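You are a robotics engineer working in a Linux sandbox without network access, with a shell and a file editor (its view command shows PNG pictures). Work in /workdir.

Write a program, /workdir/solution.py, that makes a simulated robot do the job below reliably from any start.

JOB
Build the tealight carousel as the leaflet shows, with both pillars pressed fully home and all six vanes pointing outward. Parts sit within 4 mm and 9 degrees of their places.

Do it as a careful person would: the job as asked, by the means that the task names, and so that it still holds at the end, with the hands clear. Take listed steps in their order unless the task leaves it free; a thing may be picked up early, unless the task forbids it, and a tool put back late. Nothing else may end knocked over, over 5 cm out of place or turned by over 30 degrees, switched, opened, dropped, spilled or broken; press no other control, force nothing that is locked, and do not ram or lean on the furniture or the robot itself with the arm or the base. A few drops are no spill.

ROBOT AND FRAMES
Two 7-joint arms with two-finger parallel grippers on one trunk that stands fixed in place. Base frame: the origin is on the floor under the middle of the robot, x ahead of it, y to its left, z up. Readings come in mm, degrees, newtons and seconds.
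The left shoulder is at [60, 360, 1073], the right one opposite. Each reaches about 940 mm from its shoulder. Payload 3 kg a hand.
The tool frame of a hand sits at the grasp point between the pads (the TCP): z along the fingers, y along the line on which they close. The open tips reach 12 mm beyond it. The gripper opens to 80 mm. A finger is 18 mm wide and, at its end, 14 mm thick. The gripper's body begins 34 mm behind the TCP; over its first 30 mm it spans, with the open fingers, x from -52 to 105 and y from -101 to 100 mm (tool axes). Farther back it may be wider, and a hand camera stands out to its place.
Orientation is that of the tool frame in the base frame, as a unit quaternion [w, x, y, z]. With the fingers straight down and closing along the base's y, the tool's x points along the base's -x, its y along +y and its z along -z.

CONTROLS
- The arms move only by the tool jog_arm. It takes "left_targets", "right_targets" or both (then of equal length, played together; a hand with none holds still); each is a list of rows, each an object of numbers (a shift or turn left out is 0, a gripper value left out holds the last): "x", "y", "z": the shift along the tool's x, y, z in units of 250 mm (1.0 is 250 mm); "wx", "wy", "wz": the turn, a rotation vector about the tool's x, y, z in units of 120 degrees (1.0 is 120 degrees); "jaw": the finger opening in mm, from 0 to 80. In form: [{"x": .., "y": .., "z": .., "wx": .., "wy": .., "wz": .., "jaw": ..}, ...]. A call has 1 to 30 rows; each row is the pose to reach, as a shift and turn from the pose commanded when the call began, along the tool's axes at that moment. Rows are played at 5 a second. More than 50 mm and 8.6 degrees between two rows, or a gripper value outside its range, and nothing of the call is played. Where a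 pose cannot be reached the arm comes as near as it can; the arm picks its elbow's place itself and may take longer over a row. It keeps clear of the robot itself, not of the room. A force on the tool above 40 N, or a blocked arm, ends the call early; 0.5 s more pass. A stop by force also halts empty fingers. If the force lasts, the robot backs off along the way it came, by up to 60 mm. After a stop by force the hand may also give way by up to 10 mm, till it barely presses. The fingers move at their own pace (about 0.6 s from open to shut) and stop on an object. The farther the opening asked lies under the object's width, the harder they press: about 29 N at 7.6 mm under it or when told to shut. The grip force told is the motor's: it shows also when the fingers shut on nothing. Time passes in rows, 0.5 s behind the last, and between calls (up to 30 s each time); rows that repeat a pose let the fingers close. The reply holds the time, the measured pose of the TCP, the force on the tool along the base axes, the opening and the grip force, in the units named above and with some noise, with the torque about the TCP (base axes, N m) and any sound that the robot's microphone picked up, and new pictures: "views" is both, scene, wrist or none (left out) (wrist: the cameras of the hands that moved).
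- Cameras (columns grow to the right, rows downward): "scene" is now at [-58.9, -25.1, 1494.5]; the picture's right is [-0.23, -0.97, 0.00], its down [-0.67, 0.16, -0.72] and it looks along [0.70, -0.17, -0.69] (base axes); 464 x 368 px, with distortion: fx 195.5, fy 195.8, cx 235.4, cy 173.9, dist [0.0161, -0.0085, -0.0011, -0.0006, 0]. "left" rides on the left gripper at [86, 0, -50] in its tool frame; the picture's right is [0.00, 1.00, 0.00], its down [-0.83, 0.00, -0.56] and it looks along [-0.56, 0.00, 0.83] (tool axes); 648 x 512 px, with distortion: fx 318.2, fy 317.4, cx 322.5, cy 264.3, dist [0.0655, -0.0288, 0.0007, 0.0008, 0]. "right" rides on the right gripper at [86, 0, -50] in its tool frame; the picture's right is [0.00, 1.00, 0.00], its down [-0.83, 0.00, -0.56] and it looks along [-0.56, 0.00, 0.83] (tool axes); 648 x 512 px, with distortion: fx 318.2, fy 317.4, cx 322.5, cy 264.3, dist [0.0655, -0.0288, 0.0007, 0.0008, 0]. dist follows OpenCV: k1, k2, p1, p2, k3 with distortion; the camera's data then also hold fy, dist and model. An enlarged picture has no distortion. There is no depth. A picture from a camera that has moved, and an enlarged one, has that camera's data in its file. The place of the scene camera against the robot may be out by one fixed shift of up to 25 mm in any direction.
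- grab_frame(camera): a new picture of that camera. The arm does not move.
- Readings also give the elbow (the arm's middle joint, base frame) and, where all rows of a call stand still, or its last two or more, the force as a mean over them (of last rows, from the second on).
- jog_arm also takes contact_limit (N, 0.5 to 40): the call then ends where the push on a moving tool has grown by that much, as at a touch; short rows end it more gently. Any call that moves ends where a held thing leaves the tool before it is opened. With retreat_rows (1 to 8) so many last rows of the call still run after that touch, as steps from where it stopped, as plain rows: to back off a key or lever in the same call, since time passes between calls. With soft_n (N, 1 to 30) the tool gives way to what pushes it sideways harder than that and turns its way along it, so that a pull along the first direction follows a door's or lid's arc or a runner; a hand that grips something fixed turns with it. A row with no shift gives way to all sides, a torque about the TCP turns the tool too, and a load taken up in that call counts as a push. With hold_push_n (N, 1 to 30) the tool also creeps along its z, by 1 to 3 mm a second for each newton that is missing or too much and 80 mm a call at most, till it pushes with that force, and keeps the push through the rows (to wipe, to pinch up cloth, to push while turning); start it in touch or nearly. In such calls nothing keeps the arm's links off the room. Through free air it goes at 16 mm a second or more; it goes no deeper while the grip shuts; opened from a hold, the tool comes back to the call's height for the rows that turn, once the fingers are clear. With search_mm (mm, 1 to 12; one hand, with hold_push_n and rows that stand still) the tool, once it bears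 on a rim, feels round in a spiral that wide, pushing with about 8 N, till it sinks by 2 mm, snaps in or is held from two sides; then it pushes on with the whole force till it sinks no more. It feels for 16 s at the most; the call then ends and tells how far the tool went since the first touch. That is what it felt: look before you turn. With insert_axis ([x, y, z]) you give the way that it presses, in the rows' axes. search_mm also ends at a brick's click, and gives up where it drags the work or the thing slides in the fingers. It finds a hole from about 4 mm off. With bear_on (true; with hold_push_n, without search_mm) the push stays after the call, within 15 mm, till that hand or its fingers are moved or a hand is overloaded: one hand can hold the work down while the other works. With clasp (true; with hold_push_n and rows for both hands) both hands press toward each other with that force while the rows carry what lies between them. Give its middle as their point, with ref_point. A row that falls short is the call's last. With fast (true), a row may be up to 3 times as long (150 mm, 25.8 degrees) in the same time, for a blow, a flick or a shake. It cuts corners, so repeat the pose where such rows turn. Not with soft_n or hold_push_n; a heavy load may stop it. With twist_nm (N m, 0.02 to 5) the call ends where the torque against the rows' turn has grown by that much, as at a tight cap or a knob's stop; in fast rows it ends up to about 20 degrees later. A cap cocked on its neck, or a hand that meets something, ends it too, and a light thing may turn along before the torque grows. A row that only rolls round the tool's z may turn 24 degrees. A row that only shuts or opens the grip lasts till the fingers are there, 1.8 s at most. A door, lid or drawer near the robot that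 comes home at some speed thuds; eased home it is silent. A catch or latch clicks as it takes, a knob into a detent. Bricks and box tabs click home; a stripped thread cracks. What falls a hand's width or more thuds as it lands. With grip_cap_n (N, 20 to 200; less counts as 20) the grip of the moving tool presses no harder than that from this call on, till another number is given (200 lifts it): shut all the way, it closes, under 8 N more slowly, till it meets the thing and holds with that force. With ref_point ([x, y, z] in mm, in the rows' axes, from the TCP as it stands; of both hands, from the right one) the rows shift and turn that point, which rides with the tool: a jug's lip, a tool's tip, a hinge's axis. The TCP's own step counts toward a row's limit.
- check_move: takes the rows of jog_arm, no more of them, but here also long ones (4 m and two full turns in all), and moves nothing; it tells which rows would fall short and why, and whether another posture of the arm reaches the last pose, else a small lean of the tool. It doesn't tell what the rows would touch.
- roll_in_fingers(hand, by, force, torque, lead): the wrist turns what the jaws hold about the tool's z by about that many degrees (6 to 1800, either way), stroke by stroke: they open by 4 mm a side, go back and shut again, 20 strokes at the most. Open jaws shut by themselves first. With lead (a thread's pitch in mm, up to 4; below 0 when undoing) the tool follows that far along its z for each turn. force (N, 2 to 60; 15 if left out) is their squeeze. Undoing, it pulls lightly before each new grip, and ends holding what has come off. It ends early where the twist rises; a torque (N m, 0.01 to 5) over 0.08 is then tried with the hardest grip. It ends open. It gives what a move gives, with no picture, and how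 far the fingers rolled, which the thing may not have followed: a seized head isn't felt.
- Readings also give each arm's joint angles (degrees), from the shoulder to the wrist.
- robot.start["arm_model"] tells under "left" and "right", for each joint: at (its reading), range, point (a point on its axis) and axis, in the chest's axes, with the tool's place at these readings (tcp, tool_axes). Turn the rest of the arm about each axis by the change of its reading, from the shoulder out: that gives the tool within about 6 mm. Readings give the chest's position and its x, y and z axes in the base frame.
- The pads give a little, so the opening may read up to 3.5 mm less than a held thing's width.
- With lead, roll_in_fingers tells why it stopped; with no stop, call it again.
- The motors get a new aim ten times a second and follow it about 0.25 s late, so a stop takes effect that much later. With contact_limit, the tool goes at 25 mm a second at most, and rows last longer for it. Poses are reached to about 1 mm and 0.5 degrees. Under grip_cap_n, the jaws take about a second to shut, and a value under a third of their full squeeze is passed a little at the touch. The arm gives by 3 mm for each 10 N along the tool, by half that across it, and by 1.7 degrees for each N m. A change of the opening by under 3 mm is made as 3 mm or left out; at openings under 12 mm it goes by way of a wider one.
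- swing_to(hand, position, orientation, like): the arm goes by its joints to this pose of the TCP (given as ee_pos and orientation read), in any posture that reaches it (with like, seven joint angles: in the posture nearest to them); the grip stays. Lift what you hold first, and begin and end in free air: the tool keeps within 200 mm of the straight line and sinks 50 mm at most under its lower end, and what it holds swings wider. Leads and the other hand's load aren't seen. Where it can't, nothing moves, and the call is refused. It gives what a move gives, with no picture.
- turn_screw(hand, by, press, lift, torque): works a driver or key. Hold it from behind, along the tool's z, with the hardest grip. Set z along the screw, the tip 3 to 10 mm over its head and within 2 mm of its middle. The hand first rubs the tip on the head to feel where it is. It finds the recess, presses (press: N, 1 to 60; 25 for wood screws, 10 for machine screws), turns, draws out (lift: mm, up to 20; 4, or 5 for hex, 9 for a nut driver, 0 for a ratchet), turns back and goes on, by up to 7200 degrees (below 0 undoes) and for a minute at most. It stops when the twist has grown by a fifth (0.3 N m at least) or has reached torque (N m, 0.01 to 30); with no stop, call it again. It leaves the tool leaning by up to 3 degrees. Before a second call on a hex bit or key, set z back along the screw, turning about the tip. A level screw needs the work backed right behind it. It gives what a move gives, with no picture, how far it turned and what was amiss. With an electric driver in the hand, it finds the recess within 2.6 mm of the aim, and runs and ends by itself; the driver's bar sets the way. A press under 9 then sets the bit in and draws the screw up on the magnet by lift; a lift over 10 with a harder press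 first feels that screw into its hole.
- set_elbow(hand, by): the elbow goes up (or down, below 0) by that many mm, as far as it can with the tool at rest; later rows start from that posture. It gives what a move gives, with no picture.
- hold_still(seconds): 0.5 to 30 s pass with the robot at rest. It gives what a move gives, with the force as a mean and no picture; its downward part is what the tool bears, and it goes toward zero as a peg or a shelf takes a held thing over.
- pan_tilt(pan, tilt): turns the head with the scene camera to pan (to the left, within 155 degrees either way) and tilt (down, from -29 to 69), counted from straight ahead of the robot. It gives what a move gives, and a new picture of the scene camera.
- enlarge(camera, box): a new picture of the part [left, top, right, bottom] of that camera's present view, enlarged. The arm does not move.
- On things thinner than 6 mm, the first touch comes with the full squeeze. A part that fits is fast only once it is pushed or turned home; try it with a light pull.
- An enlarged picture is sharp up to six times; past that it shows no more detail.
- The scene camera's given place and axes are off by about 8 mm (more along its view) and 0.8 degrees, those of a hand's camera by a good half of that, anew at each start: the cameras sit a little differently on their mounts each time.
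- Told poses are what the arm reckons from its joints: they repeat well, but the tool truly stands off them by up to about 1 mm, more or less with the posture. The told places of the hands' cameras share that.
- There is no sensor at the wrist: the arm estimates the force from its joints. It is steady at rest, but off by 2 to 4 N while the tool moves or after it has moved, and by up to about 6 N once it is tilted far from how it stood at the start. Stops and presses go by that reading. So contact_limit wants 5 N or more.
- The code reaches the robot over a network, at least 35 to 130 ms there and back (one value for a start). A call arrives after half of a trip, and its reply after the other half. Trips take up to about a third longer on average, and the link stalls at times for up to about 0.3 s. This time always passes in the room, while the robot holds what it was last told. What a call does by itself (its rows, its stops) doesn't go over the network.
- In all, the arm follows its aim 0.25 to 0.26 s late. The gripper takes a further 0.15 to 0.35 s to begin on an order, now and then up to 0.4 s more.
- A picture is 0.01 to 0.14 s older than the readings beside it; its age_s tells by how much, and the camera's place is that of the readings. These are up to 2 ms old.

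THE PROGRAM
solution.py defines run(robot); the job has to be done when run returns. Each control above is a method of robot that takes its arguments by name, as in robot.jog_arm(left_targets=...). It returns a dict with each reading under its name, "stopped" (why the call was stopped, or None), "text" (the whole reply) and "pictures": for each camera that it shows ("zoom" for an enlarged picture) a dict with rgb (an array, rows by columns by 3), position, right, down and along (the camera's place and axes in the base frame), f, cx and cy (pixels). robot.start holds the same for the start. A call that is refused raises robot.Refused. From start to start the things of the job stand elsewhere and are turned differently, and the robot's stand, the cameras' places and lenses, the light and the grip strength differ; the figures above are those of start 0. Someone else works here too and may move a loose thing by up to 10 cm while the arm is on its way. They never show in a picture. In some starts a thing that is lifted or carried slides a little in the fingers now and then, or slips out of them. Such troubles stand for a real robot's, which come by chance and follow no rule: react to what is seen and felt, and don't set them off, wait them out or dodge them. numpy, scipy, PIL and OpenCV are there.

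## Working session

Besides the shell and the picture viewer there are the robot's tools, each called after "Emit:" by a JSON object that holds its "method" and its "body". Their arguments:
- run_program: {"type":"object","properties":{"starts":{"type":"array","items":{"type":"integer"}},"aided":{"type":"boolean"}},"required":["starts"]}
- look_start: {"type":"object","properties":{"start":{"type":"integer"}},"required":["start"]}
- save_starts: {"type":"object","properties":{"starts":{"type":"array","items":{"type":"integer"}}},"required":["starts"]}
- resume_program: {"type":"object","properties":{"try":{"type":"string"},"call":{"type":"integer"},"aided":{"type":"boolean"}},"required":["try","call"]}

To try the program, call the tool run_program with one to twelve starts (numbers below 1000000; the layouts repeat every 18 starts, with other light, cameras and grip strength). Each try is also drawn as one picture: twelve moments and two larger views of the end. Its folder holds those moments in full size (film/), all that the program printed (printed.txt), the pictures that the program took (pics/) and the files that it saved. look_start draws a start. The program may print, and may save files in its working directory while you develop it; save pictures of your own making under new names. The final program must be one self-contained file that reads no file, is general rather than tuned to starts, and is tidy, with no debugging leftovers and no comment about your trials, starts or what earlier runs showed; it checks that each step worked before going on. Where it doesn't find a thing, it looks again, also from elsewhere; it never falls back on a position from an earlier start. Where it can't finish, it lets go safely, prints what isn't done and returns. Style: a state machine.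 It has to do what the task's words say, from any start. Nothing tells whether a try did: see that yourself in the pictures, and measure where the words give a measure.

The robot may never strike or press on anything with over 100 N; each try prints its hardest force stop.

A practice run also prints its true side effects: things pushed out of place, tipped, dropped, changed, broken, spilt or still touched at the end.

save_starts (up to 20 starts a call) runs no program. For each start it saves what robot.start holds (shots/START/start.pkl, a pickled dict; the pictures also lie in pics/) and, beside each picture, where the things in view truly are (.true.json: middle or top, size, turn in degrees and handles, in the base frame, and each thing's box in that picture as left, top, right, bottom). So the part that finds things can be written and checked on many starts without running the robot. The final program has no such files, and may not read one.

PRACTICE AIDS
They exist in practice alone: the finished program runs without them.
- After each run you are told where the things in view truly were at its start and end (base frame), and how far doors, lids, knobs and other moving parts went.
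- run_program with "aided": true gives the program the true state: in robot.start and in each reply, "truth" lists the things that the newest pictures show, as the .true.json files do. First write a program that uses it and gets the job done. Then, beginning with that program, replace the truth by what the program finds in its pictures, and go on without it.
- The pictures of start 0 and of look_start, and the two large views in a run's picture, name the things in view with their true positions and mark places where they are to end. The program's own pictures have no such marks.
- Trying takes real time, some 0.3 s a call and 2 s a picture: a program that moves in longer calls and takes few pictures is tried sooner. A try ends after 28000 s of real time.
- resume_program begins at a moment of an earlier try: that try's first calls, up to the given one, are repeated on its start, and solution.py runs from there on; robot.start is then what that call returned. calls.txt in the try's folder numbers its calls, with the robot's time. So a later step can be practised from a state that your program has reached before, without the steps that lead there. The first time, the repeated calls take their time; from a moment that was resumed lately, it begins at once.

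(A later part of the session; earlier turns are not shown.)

```bash
cd /workdir; ls; wc -l src/*.py; cat build.py
```

```text
build.py
dev
pics
runs
shots
solution.py
src
start0
surv
tab.py
  210 src/a_geometry.py
  219 src/b_parts.py
  213 src/c_vision.py
  144 src/d_search.py
   94 src/e_arm.py
  183 src/f_cell.py
  279 src/g_planner.py
 1342 total
import glob,sys
t='\n\n'.join(open(f).read() for f in sorted(glob.glob('/workdir/src/*.py'))+sys.argv[1:])
open('/workdir/solution.py','w').write(t)
print(t.count('\n'),'lines')
```

```bash
cd /workdir; cat src/a_geometry.py src/b_parts.py
```

```text
"""Builds the tealight carousel of the leaflet with a two-armed robot.

Every part has a model made of convex lumps. The models are found in the pictures of the hand cameras by their
colour and then fitted to their edges. A planner picks, for the part as it lies, a grasp that also serves at its
place, with a hand-over or a stop on the table where no single grasp does. Before each insertion both cameras
measure the held part against its seat; the insertion itself is guarded by force, and its result is looked at.

Lengths are in mm, angles in degrees, forces in newtons. Poses are 4 x 4 matrices in the robot's base frame, and most
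functions also take stacks of them.
"""
import functools
import itertools
from collections import namedtuple

import cv2
import numpy as np
from scipy import ndimage
from scipy.spatial import ConvexHull, cKDTree
from scipy.spatial.transform import Rotation

# ---------------------------------------------------------------------------------------------------------------------
# Geometry
# ---------------------------------------------------------------------------------------------------------------------

X, Y, Z = np.eye(3)
HERE = np.eye(4)
RANDOM = np.random.default_rng(0)
inverse = np.linalg.inv


def length(vectors):
    return np.linalg.norm(vectors, axis=-1)


def unit(vectors):
    return vectors / np.maximum(length(vectors), 1e-9)[..., None]


def shift(offsets):
    offsets = np.asarray(offsets, float)
    poses = np.tile(HERE, offsets.shape[:-1] + (1, 1))
    poses[..., :3, 3] = offsets
    return poses


def turn(rotvecs):
    rotvecs = np.asarray(rotvecs, float)
    poses = np.tile(HERE, rotvecs.shape[:-1] + (1, 1))
    matrices = Rotation.from_rotvec(rotvecs.reshape(-1, 3), degrees=True).as_matrix()
    poses[..., :3, :3] = matrices.reshape(rotvecs.shape[:-1] + (3, 3))
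    return poses


def about(axis, degrees):
    return turn(np.multiply.outer(degrees, axis))


def frame(x, y, z, origin=(0, 0, 0)):
    pose = shift(origin)
    pose[:3, :3] = Rotation.from_matrix(np.column_stack([x, y, z])).as_matrix()
    return pose


def levelled(up):
    """The shortest turn that brings this direction to the vertical."""
    return turn(unit(np.cross(up, Z) + 1e-6 * X) * angle(np.asarray(up, float), Z)[..., None])


def rotvec(poses):
    matrices = poses[..., :3, :3]
    return Rotation.from_matrix(matrices.reshape(-1, 3, 3)).as_rotvec(degrees=True).reshape(matrices.shape[:-1])


def origin(poses):
    return poses[..., :3, 3]


def heading(poses):
    return np.degrees(np.arctan2(poses[..., 1, 0], poses[..., 0, 0]))


def angle(a, b):
    return np.degrees(np.arccos(np.clip((unit(a) * unit(b)).sum(-1), -1, 1)))


def carry(poses, points):
    """The points, given in the frame of each pose, in the frame that the poses are given in."""
    return np.atleast_2d(points) @ poses[..., :3, :3].swapaxes(-1, -2) + poses[..., None, :3, 3]


def nudged(poses, steps):
    """The poses shifted by steps[:3] and turned by steps[3:] about their own origins, along the outer axes."""
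    moved = turn(steps[..., 3:]) @ poses
    moved[..., :3, 3] = origin(poses) + steps[..., :3]
    return moved


def step_between(start, goal):
    """The step that nudges the start onto the goal."""
    return np.concatenate([origin(goal) - origin(start), rotvec(goal @ inverse(start))], axis=-1)


def circle(radius, z, centre=(0, 0), corners=32):
    a = np.linspace(0, 2 * np.pi, corners, endpoint=False)
    return np.column_stack([centre[0] + radius * np.cos(a), centre[1] + radius * np.sin(a), np.full(corners, z)])


class Solids(namedtuple("Solids", "poses halves roundings")):
    """Boxes whose edges along z may be rounded, up to a cylinder. The poses may stand for many placings of them."""

    def at(self, poses):
        return self._replace(poses=poses[..., None, :, :] @ self.poses)


def joined(groups):
    placings = np.broadcast_shapes(*(group.poses.shape[:-3] for group in groups))
    poses = [np.broadcast_to(group.poses, placings + group.poses.shape[-3:]) for group in groups]
    return Solids(np.concatenate(poses, -3), *(np.concatenate([group[k] for group in groups]) for k in (1, 2)))


def nearest_inside(points, halves, roundings):
    """The point of a solid that is nearest to each point, in the solid's own frame."""
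    core = halves - roundings[..., None] * (1, 1, 0)
    clipped = np.clip(points, -core, core)
    rest = (points - clipped) * (1, 1, 0)
    return clipped + rest * np.minimum(1, roundings / (length(rest) + 1e-9))[..., None]


def separation(a, b):
    """The gap between each solid of a and its partner in b, or a little less; below 0 where they overlap."""
    axes = a.poses[:, :3, :3].swapaxes(1, 2) @ b.poses[:, :3, :3]
    far = centre = np.einsum("ki,kij->kj", origin(b.poses) - origin(a.poses), a.poses[:, :3, :3])
    for _ in range(3):
        near = nearest_inside(far, a.halves, a.roundings)
        far = nearest_inside(np.einsum("ki,kij->kj", near - centre, axes), b.halves, b.roundings)
        far = centre + np.einsum("kij,kj->ki", axes, far)
    faces = np.concatenate([np.broadcast_to(np.eye(3), axes.shape), axes.swapaxes(1, 2)], 1)
    edges = np.cross(faces[:, :3, None], faces[:, None, 3:]).reshape(-1, 9, 3)
    ways = unit(np.concatenate([faces, edges, (far - near)[:, None]], 1) + 1e-6)
    gaps = np.abs(ways @ centre[..., None])[..., 0]
    for solids, own in ((a, np.abs(ways)), (b, np.abs(ways @ axes))):
        rounded_off = own[..., 0] + own[..., 1] - np.hypot(own[..., 0], own[..., 1])
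        gaps -= (own @ solids.halves[..., None])[..., 0] - solids.roundings[:, None] * rounded_off
    return gaps.max(1)


def clearances(movers, others, cap=15.0):
    """For each placing of the movers, their gap to each of the other solids, up to the cap."""
    count = len(movers.poses)
    gaps = np.full((count, len(others.halves)), cap)
    poses = np.broadcast_to(others.poses, (count,) + others.poses.shape[-3:])
    pairs = [np.zeros((3, 0), int)]
    for k, half in enumerate(others.halves):
        local = (origin(movers.poses) - origin(poses[:, k, None])) @ poses[:, k, :3, :3]
        placing, mover = np.nonzero(length(np.maximum(np.abs(local) - half, 0)) < length(movers.halves) + cap)
        pairs.append([placing, mover, np.full(len(mover), k)])
    pairs = np.hstack(pairs)
    for start in range(0, pairs.shape[1], 4000):
        placing, mover, k = pairs[:, start:start + 4000]
        a = Solids(movers.poses[placing, mover], movers.halves[mover], movers.roundings[mover])
        np.minimum.at(gaps, (placing, k), separation(a, Solids(poses[placing, k], others.halves[k], others.roundings[k])))
    return gaps


class Lump:
    """A convex piece of one colour: the hull of some points, which are given in the frame of the pose."""

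    def __init__(self, points, colour=None, pose=HERE, rounding=0.0):
        low, high = points.min(0), points.max(0)
        half = (high - low) / 2
        self.solids = Solids(pose @ shift([low + half]), half[None], np.array([min(rounding, *half[:2])]))
        self.colour = colour
        hull = ConvexHull(carry(pose, points))
        self.corners = hull.points[hull.vertices]
        self.triangles = hull.points[hull.simplices]
        self.planes = np.unique(hull.equations.round(5), axis=0)
        self.centre, self.radius = origin(self.solids.poses[0]), length(half)
        normals = hull.equations[:, :3]
        face, k = np.nonzero(hull.neighbors > np.arange(len(normals))[:, None])
        other = hull.neighbors[face, k]
        bent = (normals[face] * normals[other]).sum(1) < 0.99999
        face, k, other = face[bent], k[bent], other[bent]
        self.edges = np.stack([self.triangles[face, (k + 1) % 3], self.triangles[face, (k + 2) % 3]], axis=1)
        self.edge_normals = np.stack([normals[face], normals[other]], axis=1)

    def skin(self, spacing):
        """Points on the surface, about that far apart."""
        points = [self.corners]
        for triangle in self.triangles:
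            n = int(length(triangle - np.roll(triangle, 1, 0)).max() / spacing) + 1
            i, j = np.triu_indices(n + 1)
            points.append(np.column_stack([i, j - i, n - j]) @ triangle / n)
        points = np.concatenate(points)
        return points[np.unique(np.floor(points / spacing), axis=0, return_index=True)[1]]

    def crossing(self, eye, points):
        """Where the rays from the eye through the points enter and leave the lump: 0 at the eye, 1 at the point."""
        slope = (points - eye) @ self.planes[:, :3].T
        slope[np.abs(slope) < 1e-9] = 1e-9
        t = -(self.planes[:, :3] @ eye + self.planes[:, 3]) / slope
        return np.where(slope < 0, t, 0).max(1), np.where(slope > 0, t, np.inf).min(1)


def box(xs, ys, zs, colour=None, pose=HERE, rounding=0.0):
    return Lump(np.array(list(itertools.product(xs, ys, zs)), float), colour, pose, rounding)


def lathe(profile, colour=None, centre=(0, 0), corners=32, pose=HERE):
    """A turned piece; the profile lists (radius, height)."""
    return Lump(np.concatenate([circle(r, z, centre, corners) for r, z in profile]), colour, pose, np.inf)
# ---------------------------------------------------------------------------------------------------------------------
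# Models of the parts, of the bench and of the hands
# ---------------------------------------------------------------------------------------------------------------------


class Mark:
    """A closed outline on a face of a lump: the mouth of a chamfered hole, or a patch of colour."""

    def __init__(self, loop, colour, chamfer=0.0, up=1):
        self.colour, self.corners, self.centre = colour, loop, loop.mean(0)
        edges = np.stack([loop, np.roll(loop, -1, 0)], axis=1)
        normal = np.tile(up * Z, (len(loop), 1))
        self.edges, self.must_face, self.must_not_face = edges, normal, -normal
        if chamfer:
            inward = unit(self.centre - edges.mean(1))
            width = length(self.centre - edges.mean(1)).mean()
            mouth = self.centre + (edges - self.centre) * (1 + chamfer / width)
            self.edges = np.concatenate([edges - chamfer * up * Z, mouth])
            self.must_face = np.concatenate([inward + normal, normal])
            self.must_not_face = np.concatenate([-normal, inward + normal])


def hole(radius, z, centre=(0, 0), chamfer=1.0, up=1):
    return Mark(circle(radius, z, centre, 24), "shade", chamfer, up)


def square_hole(side, pose, chamfer=1.0):
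    corners = np.array([(1, 1, 0), (-1, 1, 0), (-1, -1, 0), (1, -1, 0)]) * side / 2
    return Mark(carry(pose, corners), "shade", chamfer)


class Shape:
    """A kind of thing. It is the same after a turn about its z by 360 / symmetry degrees; 0 stands for round.

    usual and fallen list which of its directions may point up while it lies on a level top; racked is its pose over
    the top while it stands in its rack.
    """

    def __init__(self, name, lumps, marks=(), symmetry=1, usual=(Z,), fallen=(), racked=None):
        self.name, self.lumps, self.marks, self.symmetry = name, lumps, marks, symmetry
        self.pieces = [lump for lump in lumps if lump.colour] + list(marks)
        self.colours = np.array([piece.colour for piece in self.pieces])
        self.corners = np.concatenate([lump.corners for lump in lumps])
        self.centre = (self.corners.min(0) + self.corners.max(0)) / 2
        self.radius = length(self.corners - self.centre).max()
        self.solids = joined([lump.solids for lump in lumps])
        self.usual = [self.grounded(levelled(up)) for up in usual]
        self.fallen = [self.grounded(levelled(up)) for up in fallen]
        self.racked = [] if racked is None else [racked]

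    def grounded(self, poses):
        return shift(np.multiply.outer(-carry(poses, self.corners)[..., 2].min(-1), Z)) @ poses

    def dots(self):
        """Points spread over the coloured surfaces, by colour."""
        found = {}
        for piece in self.pieces:
            if isinstance(piece, Lump):
                points = piece.skin(self.radius / 14)
                points = points - 0.5 * unit(points - piece.centre)
            else:
                points = piece.centre + np.concatenate([(piece.corners - piece.centre) * k for k in (0.95, 0.5)])
            if piece.colour not in ("shade", "metal"):
                found.setdefault(piece.colour, []).append(points)
        found = {colour: RANDOM.permutation(np.concatenate(points)) for colour, points in found.items()}
        weights = {colour: len(points) ** 0.5 for colour, points in found.items()}
        return {colour: found[colour][:int(64 * w / sum(weights.values()))] for colour, w in weights.items()}


class Body:
    """A thing at a pose. A part that has been built in knows its seat."""

    def __init__(self, shape, pose):
        self.shape, self.pose, self.seat = shape, pose, None

    @property
    def may_be_brushed(self):
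        return self.seat is None and self.shape in (TEALIGHT, BEAM, HUB, VANE)

    @property
    def centre(self):
        return carry(self.pose, self.shape.centre)[0]

    @property
    def solids(self):
        return self.shape.solids.at(self.pose)


def tipped(*degrees):
    return [about(Y, a)[:3, 2] for a in degrees]


RACK_TOP = 23.8
BASE_TOP = 24.3
RINGS = [(x, y) for x in (-40.0, 40.0) for y in (-61.0, 61.0)]
PILLAR_X = 72.0
BASE = Shape(
    "base",
    [lathe([(98, 1), (99.7, 3.8), (99.7, BASE_TOP - 2), (97.4, BASE_TOP)], "walnut", corners=48)]
    + [lathe([(21.7, BASE_TOP), (21.7, BASE_TOP + 5.5)], "brass", ring) for ring in RINGS],
    [hole(3, BASE_TOP, (0, 0), 1.5)] + [hole(4.05, BASE_TOP, (x, 0), 1.5) for x in (-PILLAR_X, PILLAR_X)],
    symmetry=2)

CUP_TOP = 14.5
TEALIGHT = Shape(
    "tealight",
    [lathe([(19, 0), (19, CUP_TOP)], "metal"), lathe([(0.7, CUP_TOP), (0.7, 16)], corners=8)],
    [Mark(circle(18.6, CUP_TOP), "red")],
    symmetry=0, fallen=tipped(180, 90))

DISC_TOP, TREE_X, SPINDLE_TOP = 32.5, 30.0, 210.0
TURNTABLE = Shape(
    "turntable",
    [lathe([(43, DISC_TOP - 9), (44, DISC_TOP - 8), (44, DISC_TOP - 1), (43, DISC_TOP)], "white", corners=48),
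     lathe([(7, DISC_TOP), (7, 117.7), (3.6, 127)], "wood"),
     lathe([(2.8, 127), (2.8, SPINDLE_TOP - 2.3), (1.5, SPINDLE_TOP)], "brass", corners=16),
     lathe([(1.5, 0), (2.8, 2), (2.8, DISC_TOP - 9)], "brass", corners=16)],
    [hole(9, DISC_TOP, (x, 0), 0.8) for x in (-TREE_X, TREE_X)],
    symmetry=2, usual=tipped(0, 29.3), fallen=tipped(103))

TREE = Shape(
    "tree",
    [lathe([(13.4, 13.3), (13.4, 23), (8.4, 31)], "green"),
     lathe([(10.5, 31), (10.5, 37.3), (5.6, 46)], "green"),
     lathe([(7.4, 46), (0.3, 63.3)], "green"),
     lathe([(7.8, 0), (8.6, 0.8), (8.6, 13.3)], "walnut")],
    symmetry=0, fallen=tipped(101, 68))

PILLAR_HEIGHT = 128.0
PILLAR = Shape(
    "pillar",
    [lathe([(6.9, 11), (8, 18), (8, 110), (7, 117)], "wood"),
     lathe([(9.5, 0), (9.5, 7.8), (7.7, 11)], "wood"),
     lathe([(7.4, 117), (9.5, 120.3), (9.5, PILLAR_HEIGHT)], "wood"),
     lathe([(3, PILLAR_HEIGHT), (3, 149), (1.7, 150.3)], "wood", corners=16),
     lathe([(2.6, -17.8), (4, -16.4), (4, 0)], "wood", corners=16)],
    symmetry=0, usual=(), fallen=tipped(90), racked=shift(RACK_TOP * Z))

BEAM_TOP = 10.0
BEAM = Shape(
    "beam",
    [box((-86, 86), (-10.8, 10.8), (0, BEAM_TOP), "walnut")],
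    [hole(3.3, z, (x, 0), 1.8, up) for x in (-PILLAR_X, 0, PILLAR_X) for z, up in ((BEAM_TOP, 1), (0, -1))],
    symmetry=2, fallen=[Y])

FINIAL = Shape("finial", [lathe([(9, 0), (9, 12.9), (8, 18), (3, 26)], "red")], symmetry=0, fallen=tipped(95))

HUB_TOP = 16.0
VANE_SEATS = about(Z, np.arange(0, 360, 60.0)) @ shift((22, 0, HUB_TOP))
HUB = Shape(
    "hub",
    [lathe([(28, 0), (29, 1), (29, HUB_TOP - 1), (28, HUB_TOP)], "red", corners=48),
     lathe([(8, HUB_TOP), (8, 34), (4, 40)], "red")],
    [square_hole(5.2, seat) for seat in VANE_SEATS],
    symmetry=6, fallen=tipped(135))

BLADE = shift((0, 0, 6.3)) @ about(X, 28.0)
BLADE_EDGE = [(32, 10.3), (83, 18.8), (87.3, 16.7), (89.8, 12.4)]
VANE = Shape(
    "vane",
    [Lump(np.array([(x, s * y, z) for x, y in BLADE_EDGE for s in (-1, 1) for z in (-0.9, 0.9)]), "wood", BLADE),
     box((-3.8, 35), (-3.25, 3.25), (0, 12.8), "wood"),
     box((-2.35, 2.35), (-2.35, 2.35), (-13, 0), "wood")],
    usual=[(0.14, -0.99, 0.1), (-0.19, -0.46, 0.87), (-0.12, 0.47, -0.88)],
    fallen=[(0, 0.73, -0.69), (0, -0.88, 0.47)], racked=shift(RACK_TOP * Z) @ about(Y, 3.5))

# What stands fixed on the bench and around it, counted from the middle of the pillar rack's underside.
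RACKS = Shape("racks", [
    box((-124.6, 124.6), (-17.6, 17.6), (0, RACK_TOP), "wood"),
    box((-194, 104), (-396.3, -373.7), (0, RACK_TOP), "wood"),
    box((-120.2, 105.2), (163.1, 206.9), (0, 33), "wood")])
BENCH = Shape("bench", [box((-250, 500), (-622, 1200), (-40, 0))])
LEAFLET = shift((143, 0, 0)) @ about(Y, 24.0)
SURROUNDINGS = Shape("surroundings", [
    box((-900, 500), (-700, -622), (-700, 900)),
    box((-1200, -405), (-700, -562), (335, 420)),
    box((330, 500), (-700, 1200), (0, 900)),
    box((0, 40), (-436, -9), (0, 400), pose=LEAFLET),
    box((0, 40), (189, 620), (0, 400), pose=LEAFLET),
    box((-116, -90), (172, 198), (33, 60)),
    box((-64, 28), (168, 202), (33, 92)),
    box((47, 93), (162, 208), (33, 132), rounding=20),
    box((-85, 125), (255, 1200), (0, 110)),
    box((-205, -115), (250, 1200), (0, 35))])

PAD_TIP = 12.0
PALM = [box((-20, 20), (-101, 101), (-105, -34)),
        box((-53, -20), (-16, 16), (-78, -44)),
        lathe([(44, -270), (44, -105)], corners=16),
        box((-25, 25), (-92, 60), (-150, -105))]
CAMERA_MOUNT = [box((73, 107), (-14, 14), (-78, -45)),
                box((-35, 35), (-8, 8), (-7, 7), pose=shift((50, 0, -82)) @ about(Y, -24.0))]


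def finger(side, opening):
    pose = about(Z, 90.0 - 90 * side) @ shift((0, opening / 2, 0))
    return [box((-9.2, 9.2), (-PAD_TIP, 5.5), (0, 14), pose=pose @ about(X, -90.0), rounding=4.5),
            box((-10, 10), (-4, 4), (-11, 11), pose=pose @ shift((0, 16, -14)) @ about(X, 30.0)),
            box((-10.5, 10.5), (9, 26), (-34, -22), pose=pose)]


@functools.cache
def hand_shape(opening, camera=True):
    return Shape("hand", finger(1, opening) + finger(-1, opening) + PALM + CAMERA_MOUNT * camera)


def hand_solids(tools, openings):
    """The solids of a hand at each tool pose. The first is one pad, the fourth the other."""
    shut = hand_shape(0).solids
    sides = np.array([1, 1, 1, -1, -1, -1] + [0] * len(PALM + CAMERA_MOUNT))
    spread = shift(np.multiply.outer(openings, sides)[..., None] * Y / 2)
    return shut._replace(poses=tools[..., None, :, :] @ spread @ shut.poses)


PAD_EDGE = [(9.2, -5), (9.2, 5.6), (8.1, 10.1), (5.6, PAD_TIP)]
OPEN_PADS = Shape("pads", [
    Lump(np.array([(s * x, y, z) for x, z in PAD_EDGE for s in (-1, 1) for y in (40, 48.9)]), "black", about(Z, side))
    for side in (0.0, 180.0)])
```

```bash
cd /workdir; cat src/c_vision.py src/d_search.py
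```

```text
# ---------------------------------------------------------------------------------------------------------------------
# Vision: fitting the models to the edges in pictures
# ---------------------------------------------------------------------------------------------------------------------

CONTRAST = np.array([[1 / 3, 1, 0], [1 / 3, -1, 1], [1 / 3, 0, -1]], np.float32) * np.float32([1, 2, 2])


KINDRED = {"wood": "warm", "walnut": "warm", "brass": "warm", "white": "grey", "metal": "grey"}


def ramp(values, low, high):
    return np.clip((values - low) / (high - low), 0, 1)


def chroma(rgb):
    return -np.diff(np.log(rgb + 3), axis=-1)


def colour_shares(rgb, cast):
    """How much each pixel is of each colour, from 0 to 1. The cast is the chroma that the camera gives to the mat."""
    a, b = np.moveaxis(chroma(rgb) - cast, -1, 0)
    red, green = ramp(a - 1.2 * np.maximum(b, 0), 0.3, 0.5), ramp(-a, 0.18, 0.34)
    warm = ramp(a + b, 0.2, 0.36) * (1 - red) * (1 - green)
    walnut = warm * ramp(a - b, 0.04, 0.13)
    grey = 1 - np.maximum(np.maximum(red, green), warm)
    return {"red": red, "green": green, "warm": warm, "walnut": walnut, "wood": warm - walnut, "grey": grey,
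            "brass": warm * ramp(b, 0.35, 0.55), "white": grey * ramp(a, 0.01, 0.05), "metal": 0 * grey}


class View:
    """A picture without distortion, with the pose of its camera and the hands as they stood when it was taken."""

    def __init__(self, picture, pose, hand, cast, blockers=()):
        self.rgb = picture["rgb"].astype(np.float32)
        self.focal, self.middle = picture["f"], np.array([picture["cx"], picture["cy"]])
        self.size = np.array(self.rgb.shape[1::-1])
        self.pose, self.hand, self.cast, self.blockers = pose, hand, cast, list(blockers)
        self.pads = None

    def shares(self):
        """The picture's colours, with white and black told from the mat by their brightness."""
        rgb = cv2.GaussianBlur(self.rgb, (0, 0), 1.0 if self.focal > 600 else 0.6)
        shares, light = colour_shares(rgb, self.cast), rgb.mean(2)
        mat = np.median(light[shares["grey"] >= np.percentile(shares["grey"], 80)])
        return dict(shares, white=shares["white"] * (light > 1.12 * mat), black=light < 0.45 * mat, brass=shares["wood"])

    def project(self, points):
        """Pixels and depths of points of the base frame."""
        local = (points - origin(self.pose)) @ self.pose[:3, :3]
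        depth = np.maximum(local[..., 2], 1.0)
        return local[..., :2] / depth[..., None] * self.focal + self.middle, depth

    def shows(self, pixels, border=0):
        return ((pixels >= border) & (pixels <= self.size - 1 - border)).all(-1)


def sample(image, pixels):
    """The image's values at an N x M x 2 array of pixels."""
    return cv2.remap(image, pixels.astype(np.float32), None, cv2.INTER_LINEAR, borderMode=cv2.BORDER_REPLICATE)


def lumps_on_rays(eye, points, bodies):
    """Yields body, lump and where each ray enters and leaves it, for the lumps that come near any of the rays."""
    rays = unit(points - eye)
    for body in bodies:
        if length(np.cross(rays, body.centre - eye)).min() < body.shape.radius:
            back = inverse(body.pose)
            local_eye, local_points = carry(back, eye)[0], carry(back, points)
            local_rays = rays @ body.pose[:3, :3]
            for lump in body.shape.lumps:
                near = length(np.cross(local_rays, lump.centre - local_eye)) < lump.radius
                if near.any():
                    enter, leave = np.ones(len(points)), np.zeros(len(points))
                    enter[near], leave[near] = lump.crossing(local_eye, local_points[near])
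                    yield body, lump, enter, leave


def outline(body, view, scene, count=240):
    """Points on the body's visible outlines, the outward normals of their planes of sight, and their pieces."""
    eye = carry(inverse(body.pose), origin(view.pose))[0]
    pieces = body.shape.pieces
    edges, owners = [], []
    for i, piece in enumerate(pieces):
        sight = eye - piece.edges[:, 0]
        if isinstance(piece, Mark):
            seen = ((sight * piece.must_face).sum(1) > 0) & ((sight * piece.must_not_face).sum(1) < 0)
            seen &= angle(sight, -piece.must_not_face[0]) < 75
        else:
            seen = (sight[:, None] * piece.edge_normals).sum(-1).prod(1) < 0
        edges.append(piece.edges[seen])
        owners += [i] * seen.sum()
    edges, owners = np.concatenate(edges), np.array(owners, int)
    span = length(np.cross(unit(edges[:, 0] - eye), unit(edges[:, 1] - eye)))
    span *= np.array([(sum(span[owners == i]) + 1e-6) ** -0.3 for i in range(len(pieces))])[owners]
    at = np.interp((np.arange(count) + 0.5) / count * span.sum(), np.append(0, span.cumsum()), np.arange(len(span) + 1))
    edges, owners = edges[at.astype(int)], owners[at.astype(int)]
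    points = edges[:, 0] + (at % 1)[:, None] * (edges[:, 1] - edges[:, 0])
    normals = unit(np.cross(edges[:, 0] - eye, edges[:, 1] - eye))
    inside = np.array([piece.centre for piece in pieces])[owners] - eye
    normals *= -np.sign((normals * inside).sum(1))[:, None]
    colours = body.shape.colours[owners]

    world = carry(body.pose, points)
    keep = view.shows(view.project(world)[0], 6)
    beside = carry(body.pose, points + 0.4 * normals)
    marked = np.array([isinstance(piece, Mark) for piece in pieces])[owners]
    others = [other for other in scene if other is not body] + view.blockers
    for other, lump, enter, leave in lumps_on_rays(origin(view.pose), beside, [body] + others):
        crossed = (leave > enter) & ~(marked & (lump is body.shape.lumps[0]) & (other is body))
        keep &= ~(crossed & (enter < 0.998)) & ~(crossed & (colours == lump.colour) & (other is body))
    return points[keep], normals[keep], owners[keep]


def edge_candidates(view, points, normals, colours, reach, count=4):
    """For each outline point, the likeliest edges within reach: their planes of sight (camera axes) and scores."""
    pixels, depth = view.project(points)
    across = unit((normals @ view.pose[:3, :3])[:, :2])
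    along = across[:, ::-1] * (1, -1)
    wanted = reach * view.focal / np.median(depth)
    pitch = max(1.0, wanted / 24)
    steps = np.arange(-int(wanted / pitch) - 8, int(wanted / pitch) + 9) * pitch
    lines = pixels[:, None] + steps[:, None] * across[:, None]
    rgb = sum(sample(view.rgb, lines + k * pitch * along[:, None]) for k in (-2, -1, 0, 1, 2)) / 5
    tones = rgb @ CONTRAST
    slope = ndimage.gaussian_filter1d(tones, 1.2, axis=1, order=1)
    size = length(slope)
    strength = size / (ndimage.uniform_filter1d(tones[..., 0], 7, axis=1) + 15)
    score = strength / (strength + 0.04) * side_agreement(view, rgb, slope, colours)
    before, after = np.roll(size, 1, 1), np.roll(size, -1, 1)
    score *= (size >= before) & (size > after) & view.shows(lines, 2)
    score[:, :6] = score[:, -6:] = 0
    offset = steps + pitch * 0.5 * (after - before) / np.maximum(2 * size - before - after, 1e-6)
    best = np.argsort(-score, axis=1)[:, :count]
    score, offset = np.take_along_axis(score, best, 1), np.take_along_axis(offset, best, 1)
    found = pixels[:, None] + np.where(score > 0, offset, 0)[..., None] * across[:, None] - view.middle
    planes = np.dstack([np.repeat(across[:, None], count, 1), -(found * across[:, None]).sum(-1) / view.focal])
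    return unit(planes), score


def side_agreement(view, rgb, slope, colours):
    """How well the colours on the two sides of each spot on the lines suit the edge of a piece of its colour."""
    shares = colour_shares(rgb, view.cast)
    agreement = np.ones(rgb.shape[:2])
    for colour in set(colours):
        rows = colours == colour
        if colour in ("shade", "black"):
            agreement[rows] = np.where(slope[rows, :, 0] > 0, 1.0, 0.1)
        else:
            own = ndimage.uniform_filter1d(shares[colour][rows], 3, axis=1)
            kin = ndimage.uniform_filter1d(shares[KINDRED.get(colour, colour)][rows], 3, axis=1)
            agreement[rows] = (0.15 + 0.85 * np.roll(kin, 3, 1)) * (1 - 0.6 * np.roll(own, -4, 1))
    return agreement


def fit(loose, views, scene, reaches=(3.0, 1.2, 0.6), drift=None, mounts=False):
    """Moves the loose bodies till their outlines lie on the edges in the views.

    loose maps each body to how far it may be off (x, y, z and the three turns). drift gives, for each hand, how far
    its pictures may have been taken from their told poses. With mounts, one common correction of each hand's camera
    is found as well. Returns for each body the share of its outline that was found, and these corrections.
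    """
    bodies = list(loose)
    hands = sorted({view.hand for view in views}) if mounts else []
    drift = drift or {}
    spreads = [loose[body] for body in bodies] + [(6, 6, 6, 0.8, 0.8, 0.8)] * len(hands)
    spreads += [drift.get(view.hand, 0.2) * np.array([1, 1, 1, 0.15, 0.15, 0.15]) for view in views]
    stiffness = 1 / np.square(np.array(spreads, float).ravel())
    x = np.zeros((len(spreads), 6))
    blocks = [[len(bodies) + len(hands) + j] + [len(bodies) + i for i, hand in enumerate(hands) if hand == view.hand]
              for j, view in enumerate(views)]
    body_starts, view_starts = [body.pose for body in bodies], [view.pose for view in views]
    for reach in reaches:
        matches = []
        for (i, body), (j, view) in itertools.product(enumerate(bodies), enumerate(views)):
            if body.shape is OPEN_PADS and body is not view.pads:
                continue
            points, normals, owners = outline(body, view, scene)
            if len(points) > 5:
                world, normals = carry(body.pose, points), normals @ body.pose[:3, :3].T
                colours = body.shape.colours[owners]
                matches.append((i, j, points) + edge_candidates(view, world, normals, colours, reach))
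        for width in reach * np.array([0.7, 0.5, 0.35, 0.25, 0.25]):
            curvature, pull = np.diag(stiffness), stiffness * x.ravel()
            found, wanted = np.zeros((2, len(bodies)))
            for i, j, points, planes, scores in matches:
                body, view = bodies[i], views[j]
                world = carry(body.pose, points)
                local = (world - origin(view.pose)) @ view.pose[:3, :3]
                pixel = np.median(local[:, 2]) / view.focal
                errors = (planes * local[:, None]).sum(-1)
                weights = scores / (1 + np.square(errors / max(width, 0.6 * pixel))) ** 2
                rows = np.arange(len(points)), weights.argmax(1)
                error, weight, plane = errors[rows], weights[rows], planes[rows]
                normal = plane @ view.pose[:3, :3].T
                of_body = np.hstack([normal, np.radians(np.cross(world - origin(body.pose), normal))])
                of_view = -np.hstack([plane, np.radians(np.cross(local, plane))])
                jacobian = np.hstack([of_body] + [of_view] * len(blocks[j]))
                index = (6 * np.array([i] + blocks[j])[:, None] + np.arange(6)).ravel()
                weighted = jacobian.T * weight / np.square(0.3 + 1.5 * pixel)
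                curvature[np.ix_(index, index)] += weighted @ jacobian
                pull[index] += weighted @ error
                found[i] += ((np.abs(error) < 0.3 + pixel) * np.minimum(scores[rows] / 0.3, 1)).sum()
                wanted[i] += len(points)
            x -= np.linalg.solve(curvature, pull).reshape(-1, 6)
            for i, body in enumerate(bodies):
                body.pose = nudged(body_starts[i], x[i])
            for j, view in enumerate(views):
                view.pose = view_starts[j] @ nudged(HERE, x[blocks[j]].sum(0))
    for view, pose in zip(views, view_starts):
        view.fitted, view.pose = view.pose, pose
    support = dict(zip(bodies, found / np.maximum(wanted, 40)))
    return support, {hand: nudged(HERE, x[len(bodies) + i]) for i, hand in enumerate(hands)}
# ---------------------------------------------------------------------------------------------------------------------
# Vision: finding things by their colour
# ---------------------------------------------------------------------------------------------------------------------

ON_TOP, ANY_WAY = np.array([1, 1, 0, 0, 0, 1.0]), np.ones(6)


def silhouettes(view, bodies, margin, colours=None):
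    """The mask of the bodies' pieces in the view (of these colours only, if given), widened by the margin in mm."""
    mask = np.zeros(view.rgb.shape[:2], np.uint8)
    for body in bodies:
        for piece in body.shape.lumps + list(body.shape.marks):
            if colours is None or piece.colour in colours:
                pixels, depth = view.project(carry(body.pose, piece.corners))
                if depth.min() > 10 and (pixels.max(0) > 0).all() and (pixels.min(0) < view.size).all():
                    hull = cv2.convexHull(pixels.round().astype(np.int32))
                    cv2.fillConvexPoly(mask, hull, 1)
                    cv2.polylines(mask, [hull], True, 1, int(2 * margin * view.focal / depth.mean()) + 1)
    return mask > 0


class Evidence:
    """Where a view shows a shape's colours that the known bodies don't account for."""

    def __init__(self, view, shape, known, margin=2.0):
        self.view, self.maps = view, {}
        hidden = silhouettes(view, view.blockers, 2.0)
        covered = silhouettes(view, [body for body in known if body.shape.pieces], margin) | (view.shares["grey"] < 0.5)
        for colour in shape.dots:
            alike = ("wood", "walnut", "brass") if KINDRED.get(colour) == "warm" else (colour,)
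            explained = silhouettes(view, known, margin, alike) & (view.shares[KINDRED.get(colour, colour)] > 0.3)
            own = (view.shares[colour] > 0.45) & ~explained & ~hidden
            floor = np.where(covered, -0.3, -0.3 if colour == "white" else -1.0)
            floor[explained | hidden] = 0
            away = cv2.distanceTransform((~own).astype(np.uint8), cv2.DIST_L2, 3) / view.focal
            self.maps[colour] = np.dstack([np.minimum(away, 1), floor]).astype(np.float32)

    def rate(self, points, colour, blur):
        """1 for points on the colour, -1 for points more than blur off it, and 0 where the view can't tell."""
        pixels, depth = self.view.project(points)
        away, floor = np.moveaxis(sample(self.maps[colour], pixels), -1, 0)
        shown = self.view.shows(pixels) & (depth > 20)
        value = np.maximum(1 - 2 * away * depth / blur, floor) * shown
        return value, shown * np.where(value == 0, 0.4, 1)


def rating(shape, poses, evidence, blur=2.0):
    """How well the shape at each pose agrees with the colours in the views, from -1 to 1."""
    total, seen, count = 0, 0, 0
    for colour, dots in shape.dots.items():
        points = carry(poses, dots).astype(np.float32)
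        count += len(dots)
        for source in evidence:
            value, shown = source.rate(points, colour, blur)
            total, seen = total + value.sum(1), seen + shown.sum(1)
    return total / np.maximum(seen, 0.6 * count * min(3, len(evidence)))


def improved(shape, poses, freedom, evidence, start, floor=-np.inf, keep=40):
    """The best of the poses, with their ratings, after a random descent that begins with steps of the start size."""
    scale = freedom * ([0.6] * 3 + [36 / shape.radius] * 3)
    for i, size in enumerate(np.geomspace(start, 0.4, 14)):
        scores = rating(shape, poses, evidence, 1.5 * size + 1)
        scores -= 0.05 * np.maximum(floor - carry(poses, shape.corners[::3])[..., 2].min(1), 0)
        best = scores.reshape(6, -1).argmax(0) * keep + np.arange(keep) if i else np.arange(len(poses))
        best = best[np.argsort(-scores[best])][:keep if size > start / 3 else 12]
        leaders, scores, keep = poses[best], scores[best], len(best)
        steps = RANDOM.normal(size=(6 * keep, 6)) * scale * size
        steps[:keep] = 0
        poses = nudged(np.tile(leaders @ shift(shape.centre), (6, 1, 1)), steps) @ shift(-shape.centre)
    return leaders, scores


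def onto_colour(shape, poses, evidence, area):
    """The poses shifted sideways so that the shape covers spots of its colour within the area."""
    colour, dots = next(iter(shape.dots.items()))
    anchors = carry(poses, dots)[np.arange(len(poses)), RANDOM.integers(len(dots), size=len(poses))]
    low, high = area
    pitch = max(2.0, np.sqrt(np.prod(high - low) / 16000))
    grid = np.stack(np.meshgrid(np.arange(low[0], high[0], pitch), np.arange(low[1], high[1], pitch)), -1)
    levels, which = np.unique(np.round(anchors[:, 2] / 8) * 8, return_inverse=True)
    offsets = np.zeros_like(anchors)
    for k, level in enumerate(levels):
        spots = np.dstack([grid, np.full(grid.shape[:2], level)])
        value, shown = np.sum([source.rate(spots, colour, 8.0) for source in evidence], 0)
        odds = np.maximum(value / np.maximum(shown, 0.6 * min(3, len(evidence))), 0).ravel() ** 4 + 1e-12
        rows = which == k
        picked = grid.reshape(-1, 2)[RANDOM.choice(len(odds), rows.sum(), p=odds / odds.sum())]
        offsets[rows, :2] = picked - anchors[rows, :2]
    return shift(offsets) @ poses


def spun(shape, pose, views):
    """The pose turned about the shape's own axis so that its holes lie on the darkest spots."""
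    poses = pose @ about(Z, np.arange(0, 360 / shape.symmetry, 1.5))
    contrast = np.zeros(len(poses))
    for view in views:
        light = np.log(cv2.GaussianBlur(view.rgb.mean(2), (0, 0), 1.0) + 10)
        for mark in shape.marks:
            rim = mark.corners - mark.centre
            inner, outer = (view.project(carry(poses, mark.centre + rim * k))[0] for k in (0.6, 1.6))
            step = np.median(sample(light, outer), 1) - sample(light, inner).mean(1)
            contrast += np.clip(step, -0.3, 0.6) * view.shows(outer).all(1)
    return poses[contrast.argmax()]


class Find(namedtuple("Find", "pose colour edges doubt")):
    """A pose, how well the colours and the edges agree with it, and how unlikely it was beforehand."""

    @property
    def score(self):
        return self.colour + self.edges - self.doubt


def on_edges(shape, pose, views, evidence, known, slack, doubt=0.0, drift=None):
    body = Body(shape, pose)
    if shape in (BASE, TURNTABLE, HUB):
        fit({body: slack}, views, known, (4.0, 2.0), drift)
        body.pose = spun(shape, body.pose, views)
    support = fit({body: slack}, views, known, (4.0, 2.0, 1.0), drift)[0][body]
    return Find(body.pose, rating(shape, body.pose[None], evidence)[0], support, doubt)


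def search(shape, views, known, area, top, count=900):
    """The likeliest pose of one more thing of this shape on the top, within the area (its two corners)."""
    evidence = [Evidence(view, shape, known) for view in views]
    rests = [(rest, ON_TOP, 0.0) for rest in shape.usual + shape.racked]
    if shape.fallen:
        poses = np.array(shape.usual + shape.fallen)[RANDOM.integers(len(shape.usual + shape.fallen), size=count)]
        askew = shape.grounded(turn(RANDOM.normal(size=(count, 3)) * 20) @ poses)
        rests += [(rest, ON_TOP, 0.12) for rest in shape.fallen]
        rests += [(shift(np.outer(RANDOM.choice([0, 0, 10, BASE_TOP], count), Z)) @ askew, ANY_WAY, 0.18)]
    spins = about(Z, RANDOM.uniform(-1, 1, count) * (5 if shape is RACKS else 180))
    poses = np.concatenate([shift(top * Z) @ spins @ rest for rest, _, _ in rests])
    leaders = []
    for poses, (_, freedom, doubt) in zip(np.split(onto_colour(shape, poses, evidence, area), len(rests)), rests):
        poses, scores = improved(shape, poses, freedom, evidence, 8.0, top - 1)
        slack = (3, 3, 1, 1.5, 1.5, 8) if freedom is ON_TOP else (3, 3, 3, 8, 8, 8)
        others = np.flatnonzero(length(origin(poses) - origin(poses[0])) > 10)
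        leaders += [(scores[i] - doubt, poses[i], slack, doubt) for i in [0, *others[:1]]]
    leaders.sort(key=lambda leader: -leader[0])
    finds = [on_edges(shape, pose, views, evidence, known, slack, doubt)
             for score, pose, slack, doubt in leaders[:6] if score > leaders[0][0] - 0.3]
    return max(finds, key=lambda find: find.score)
```

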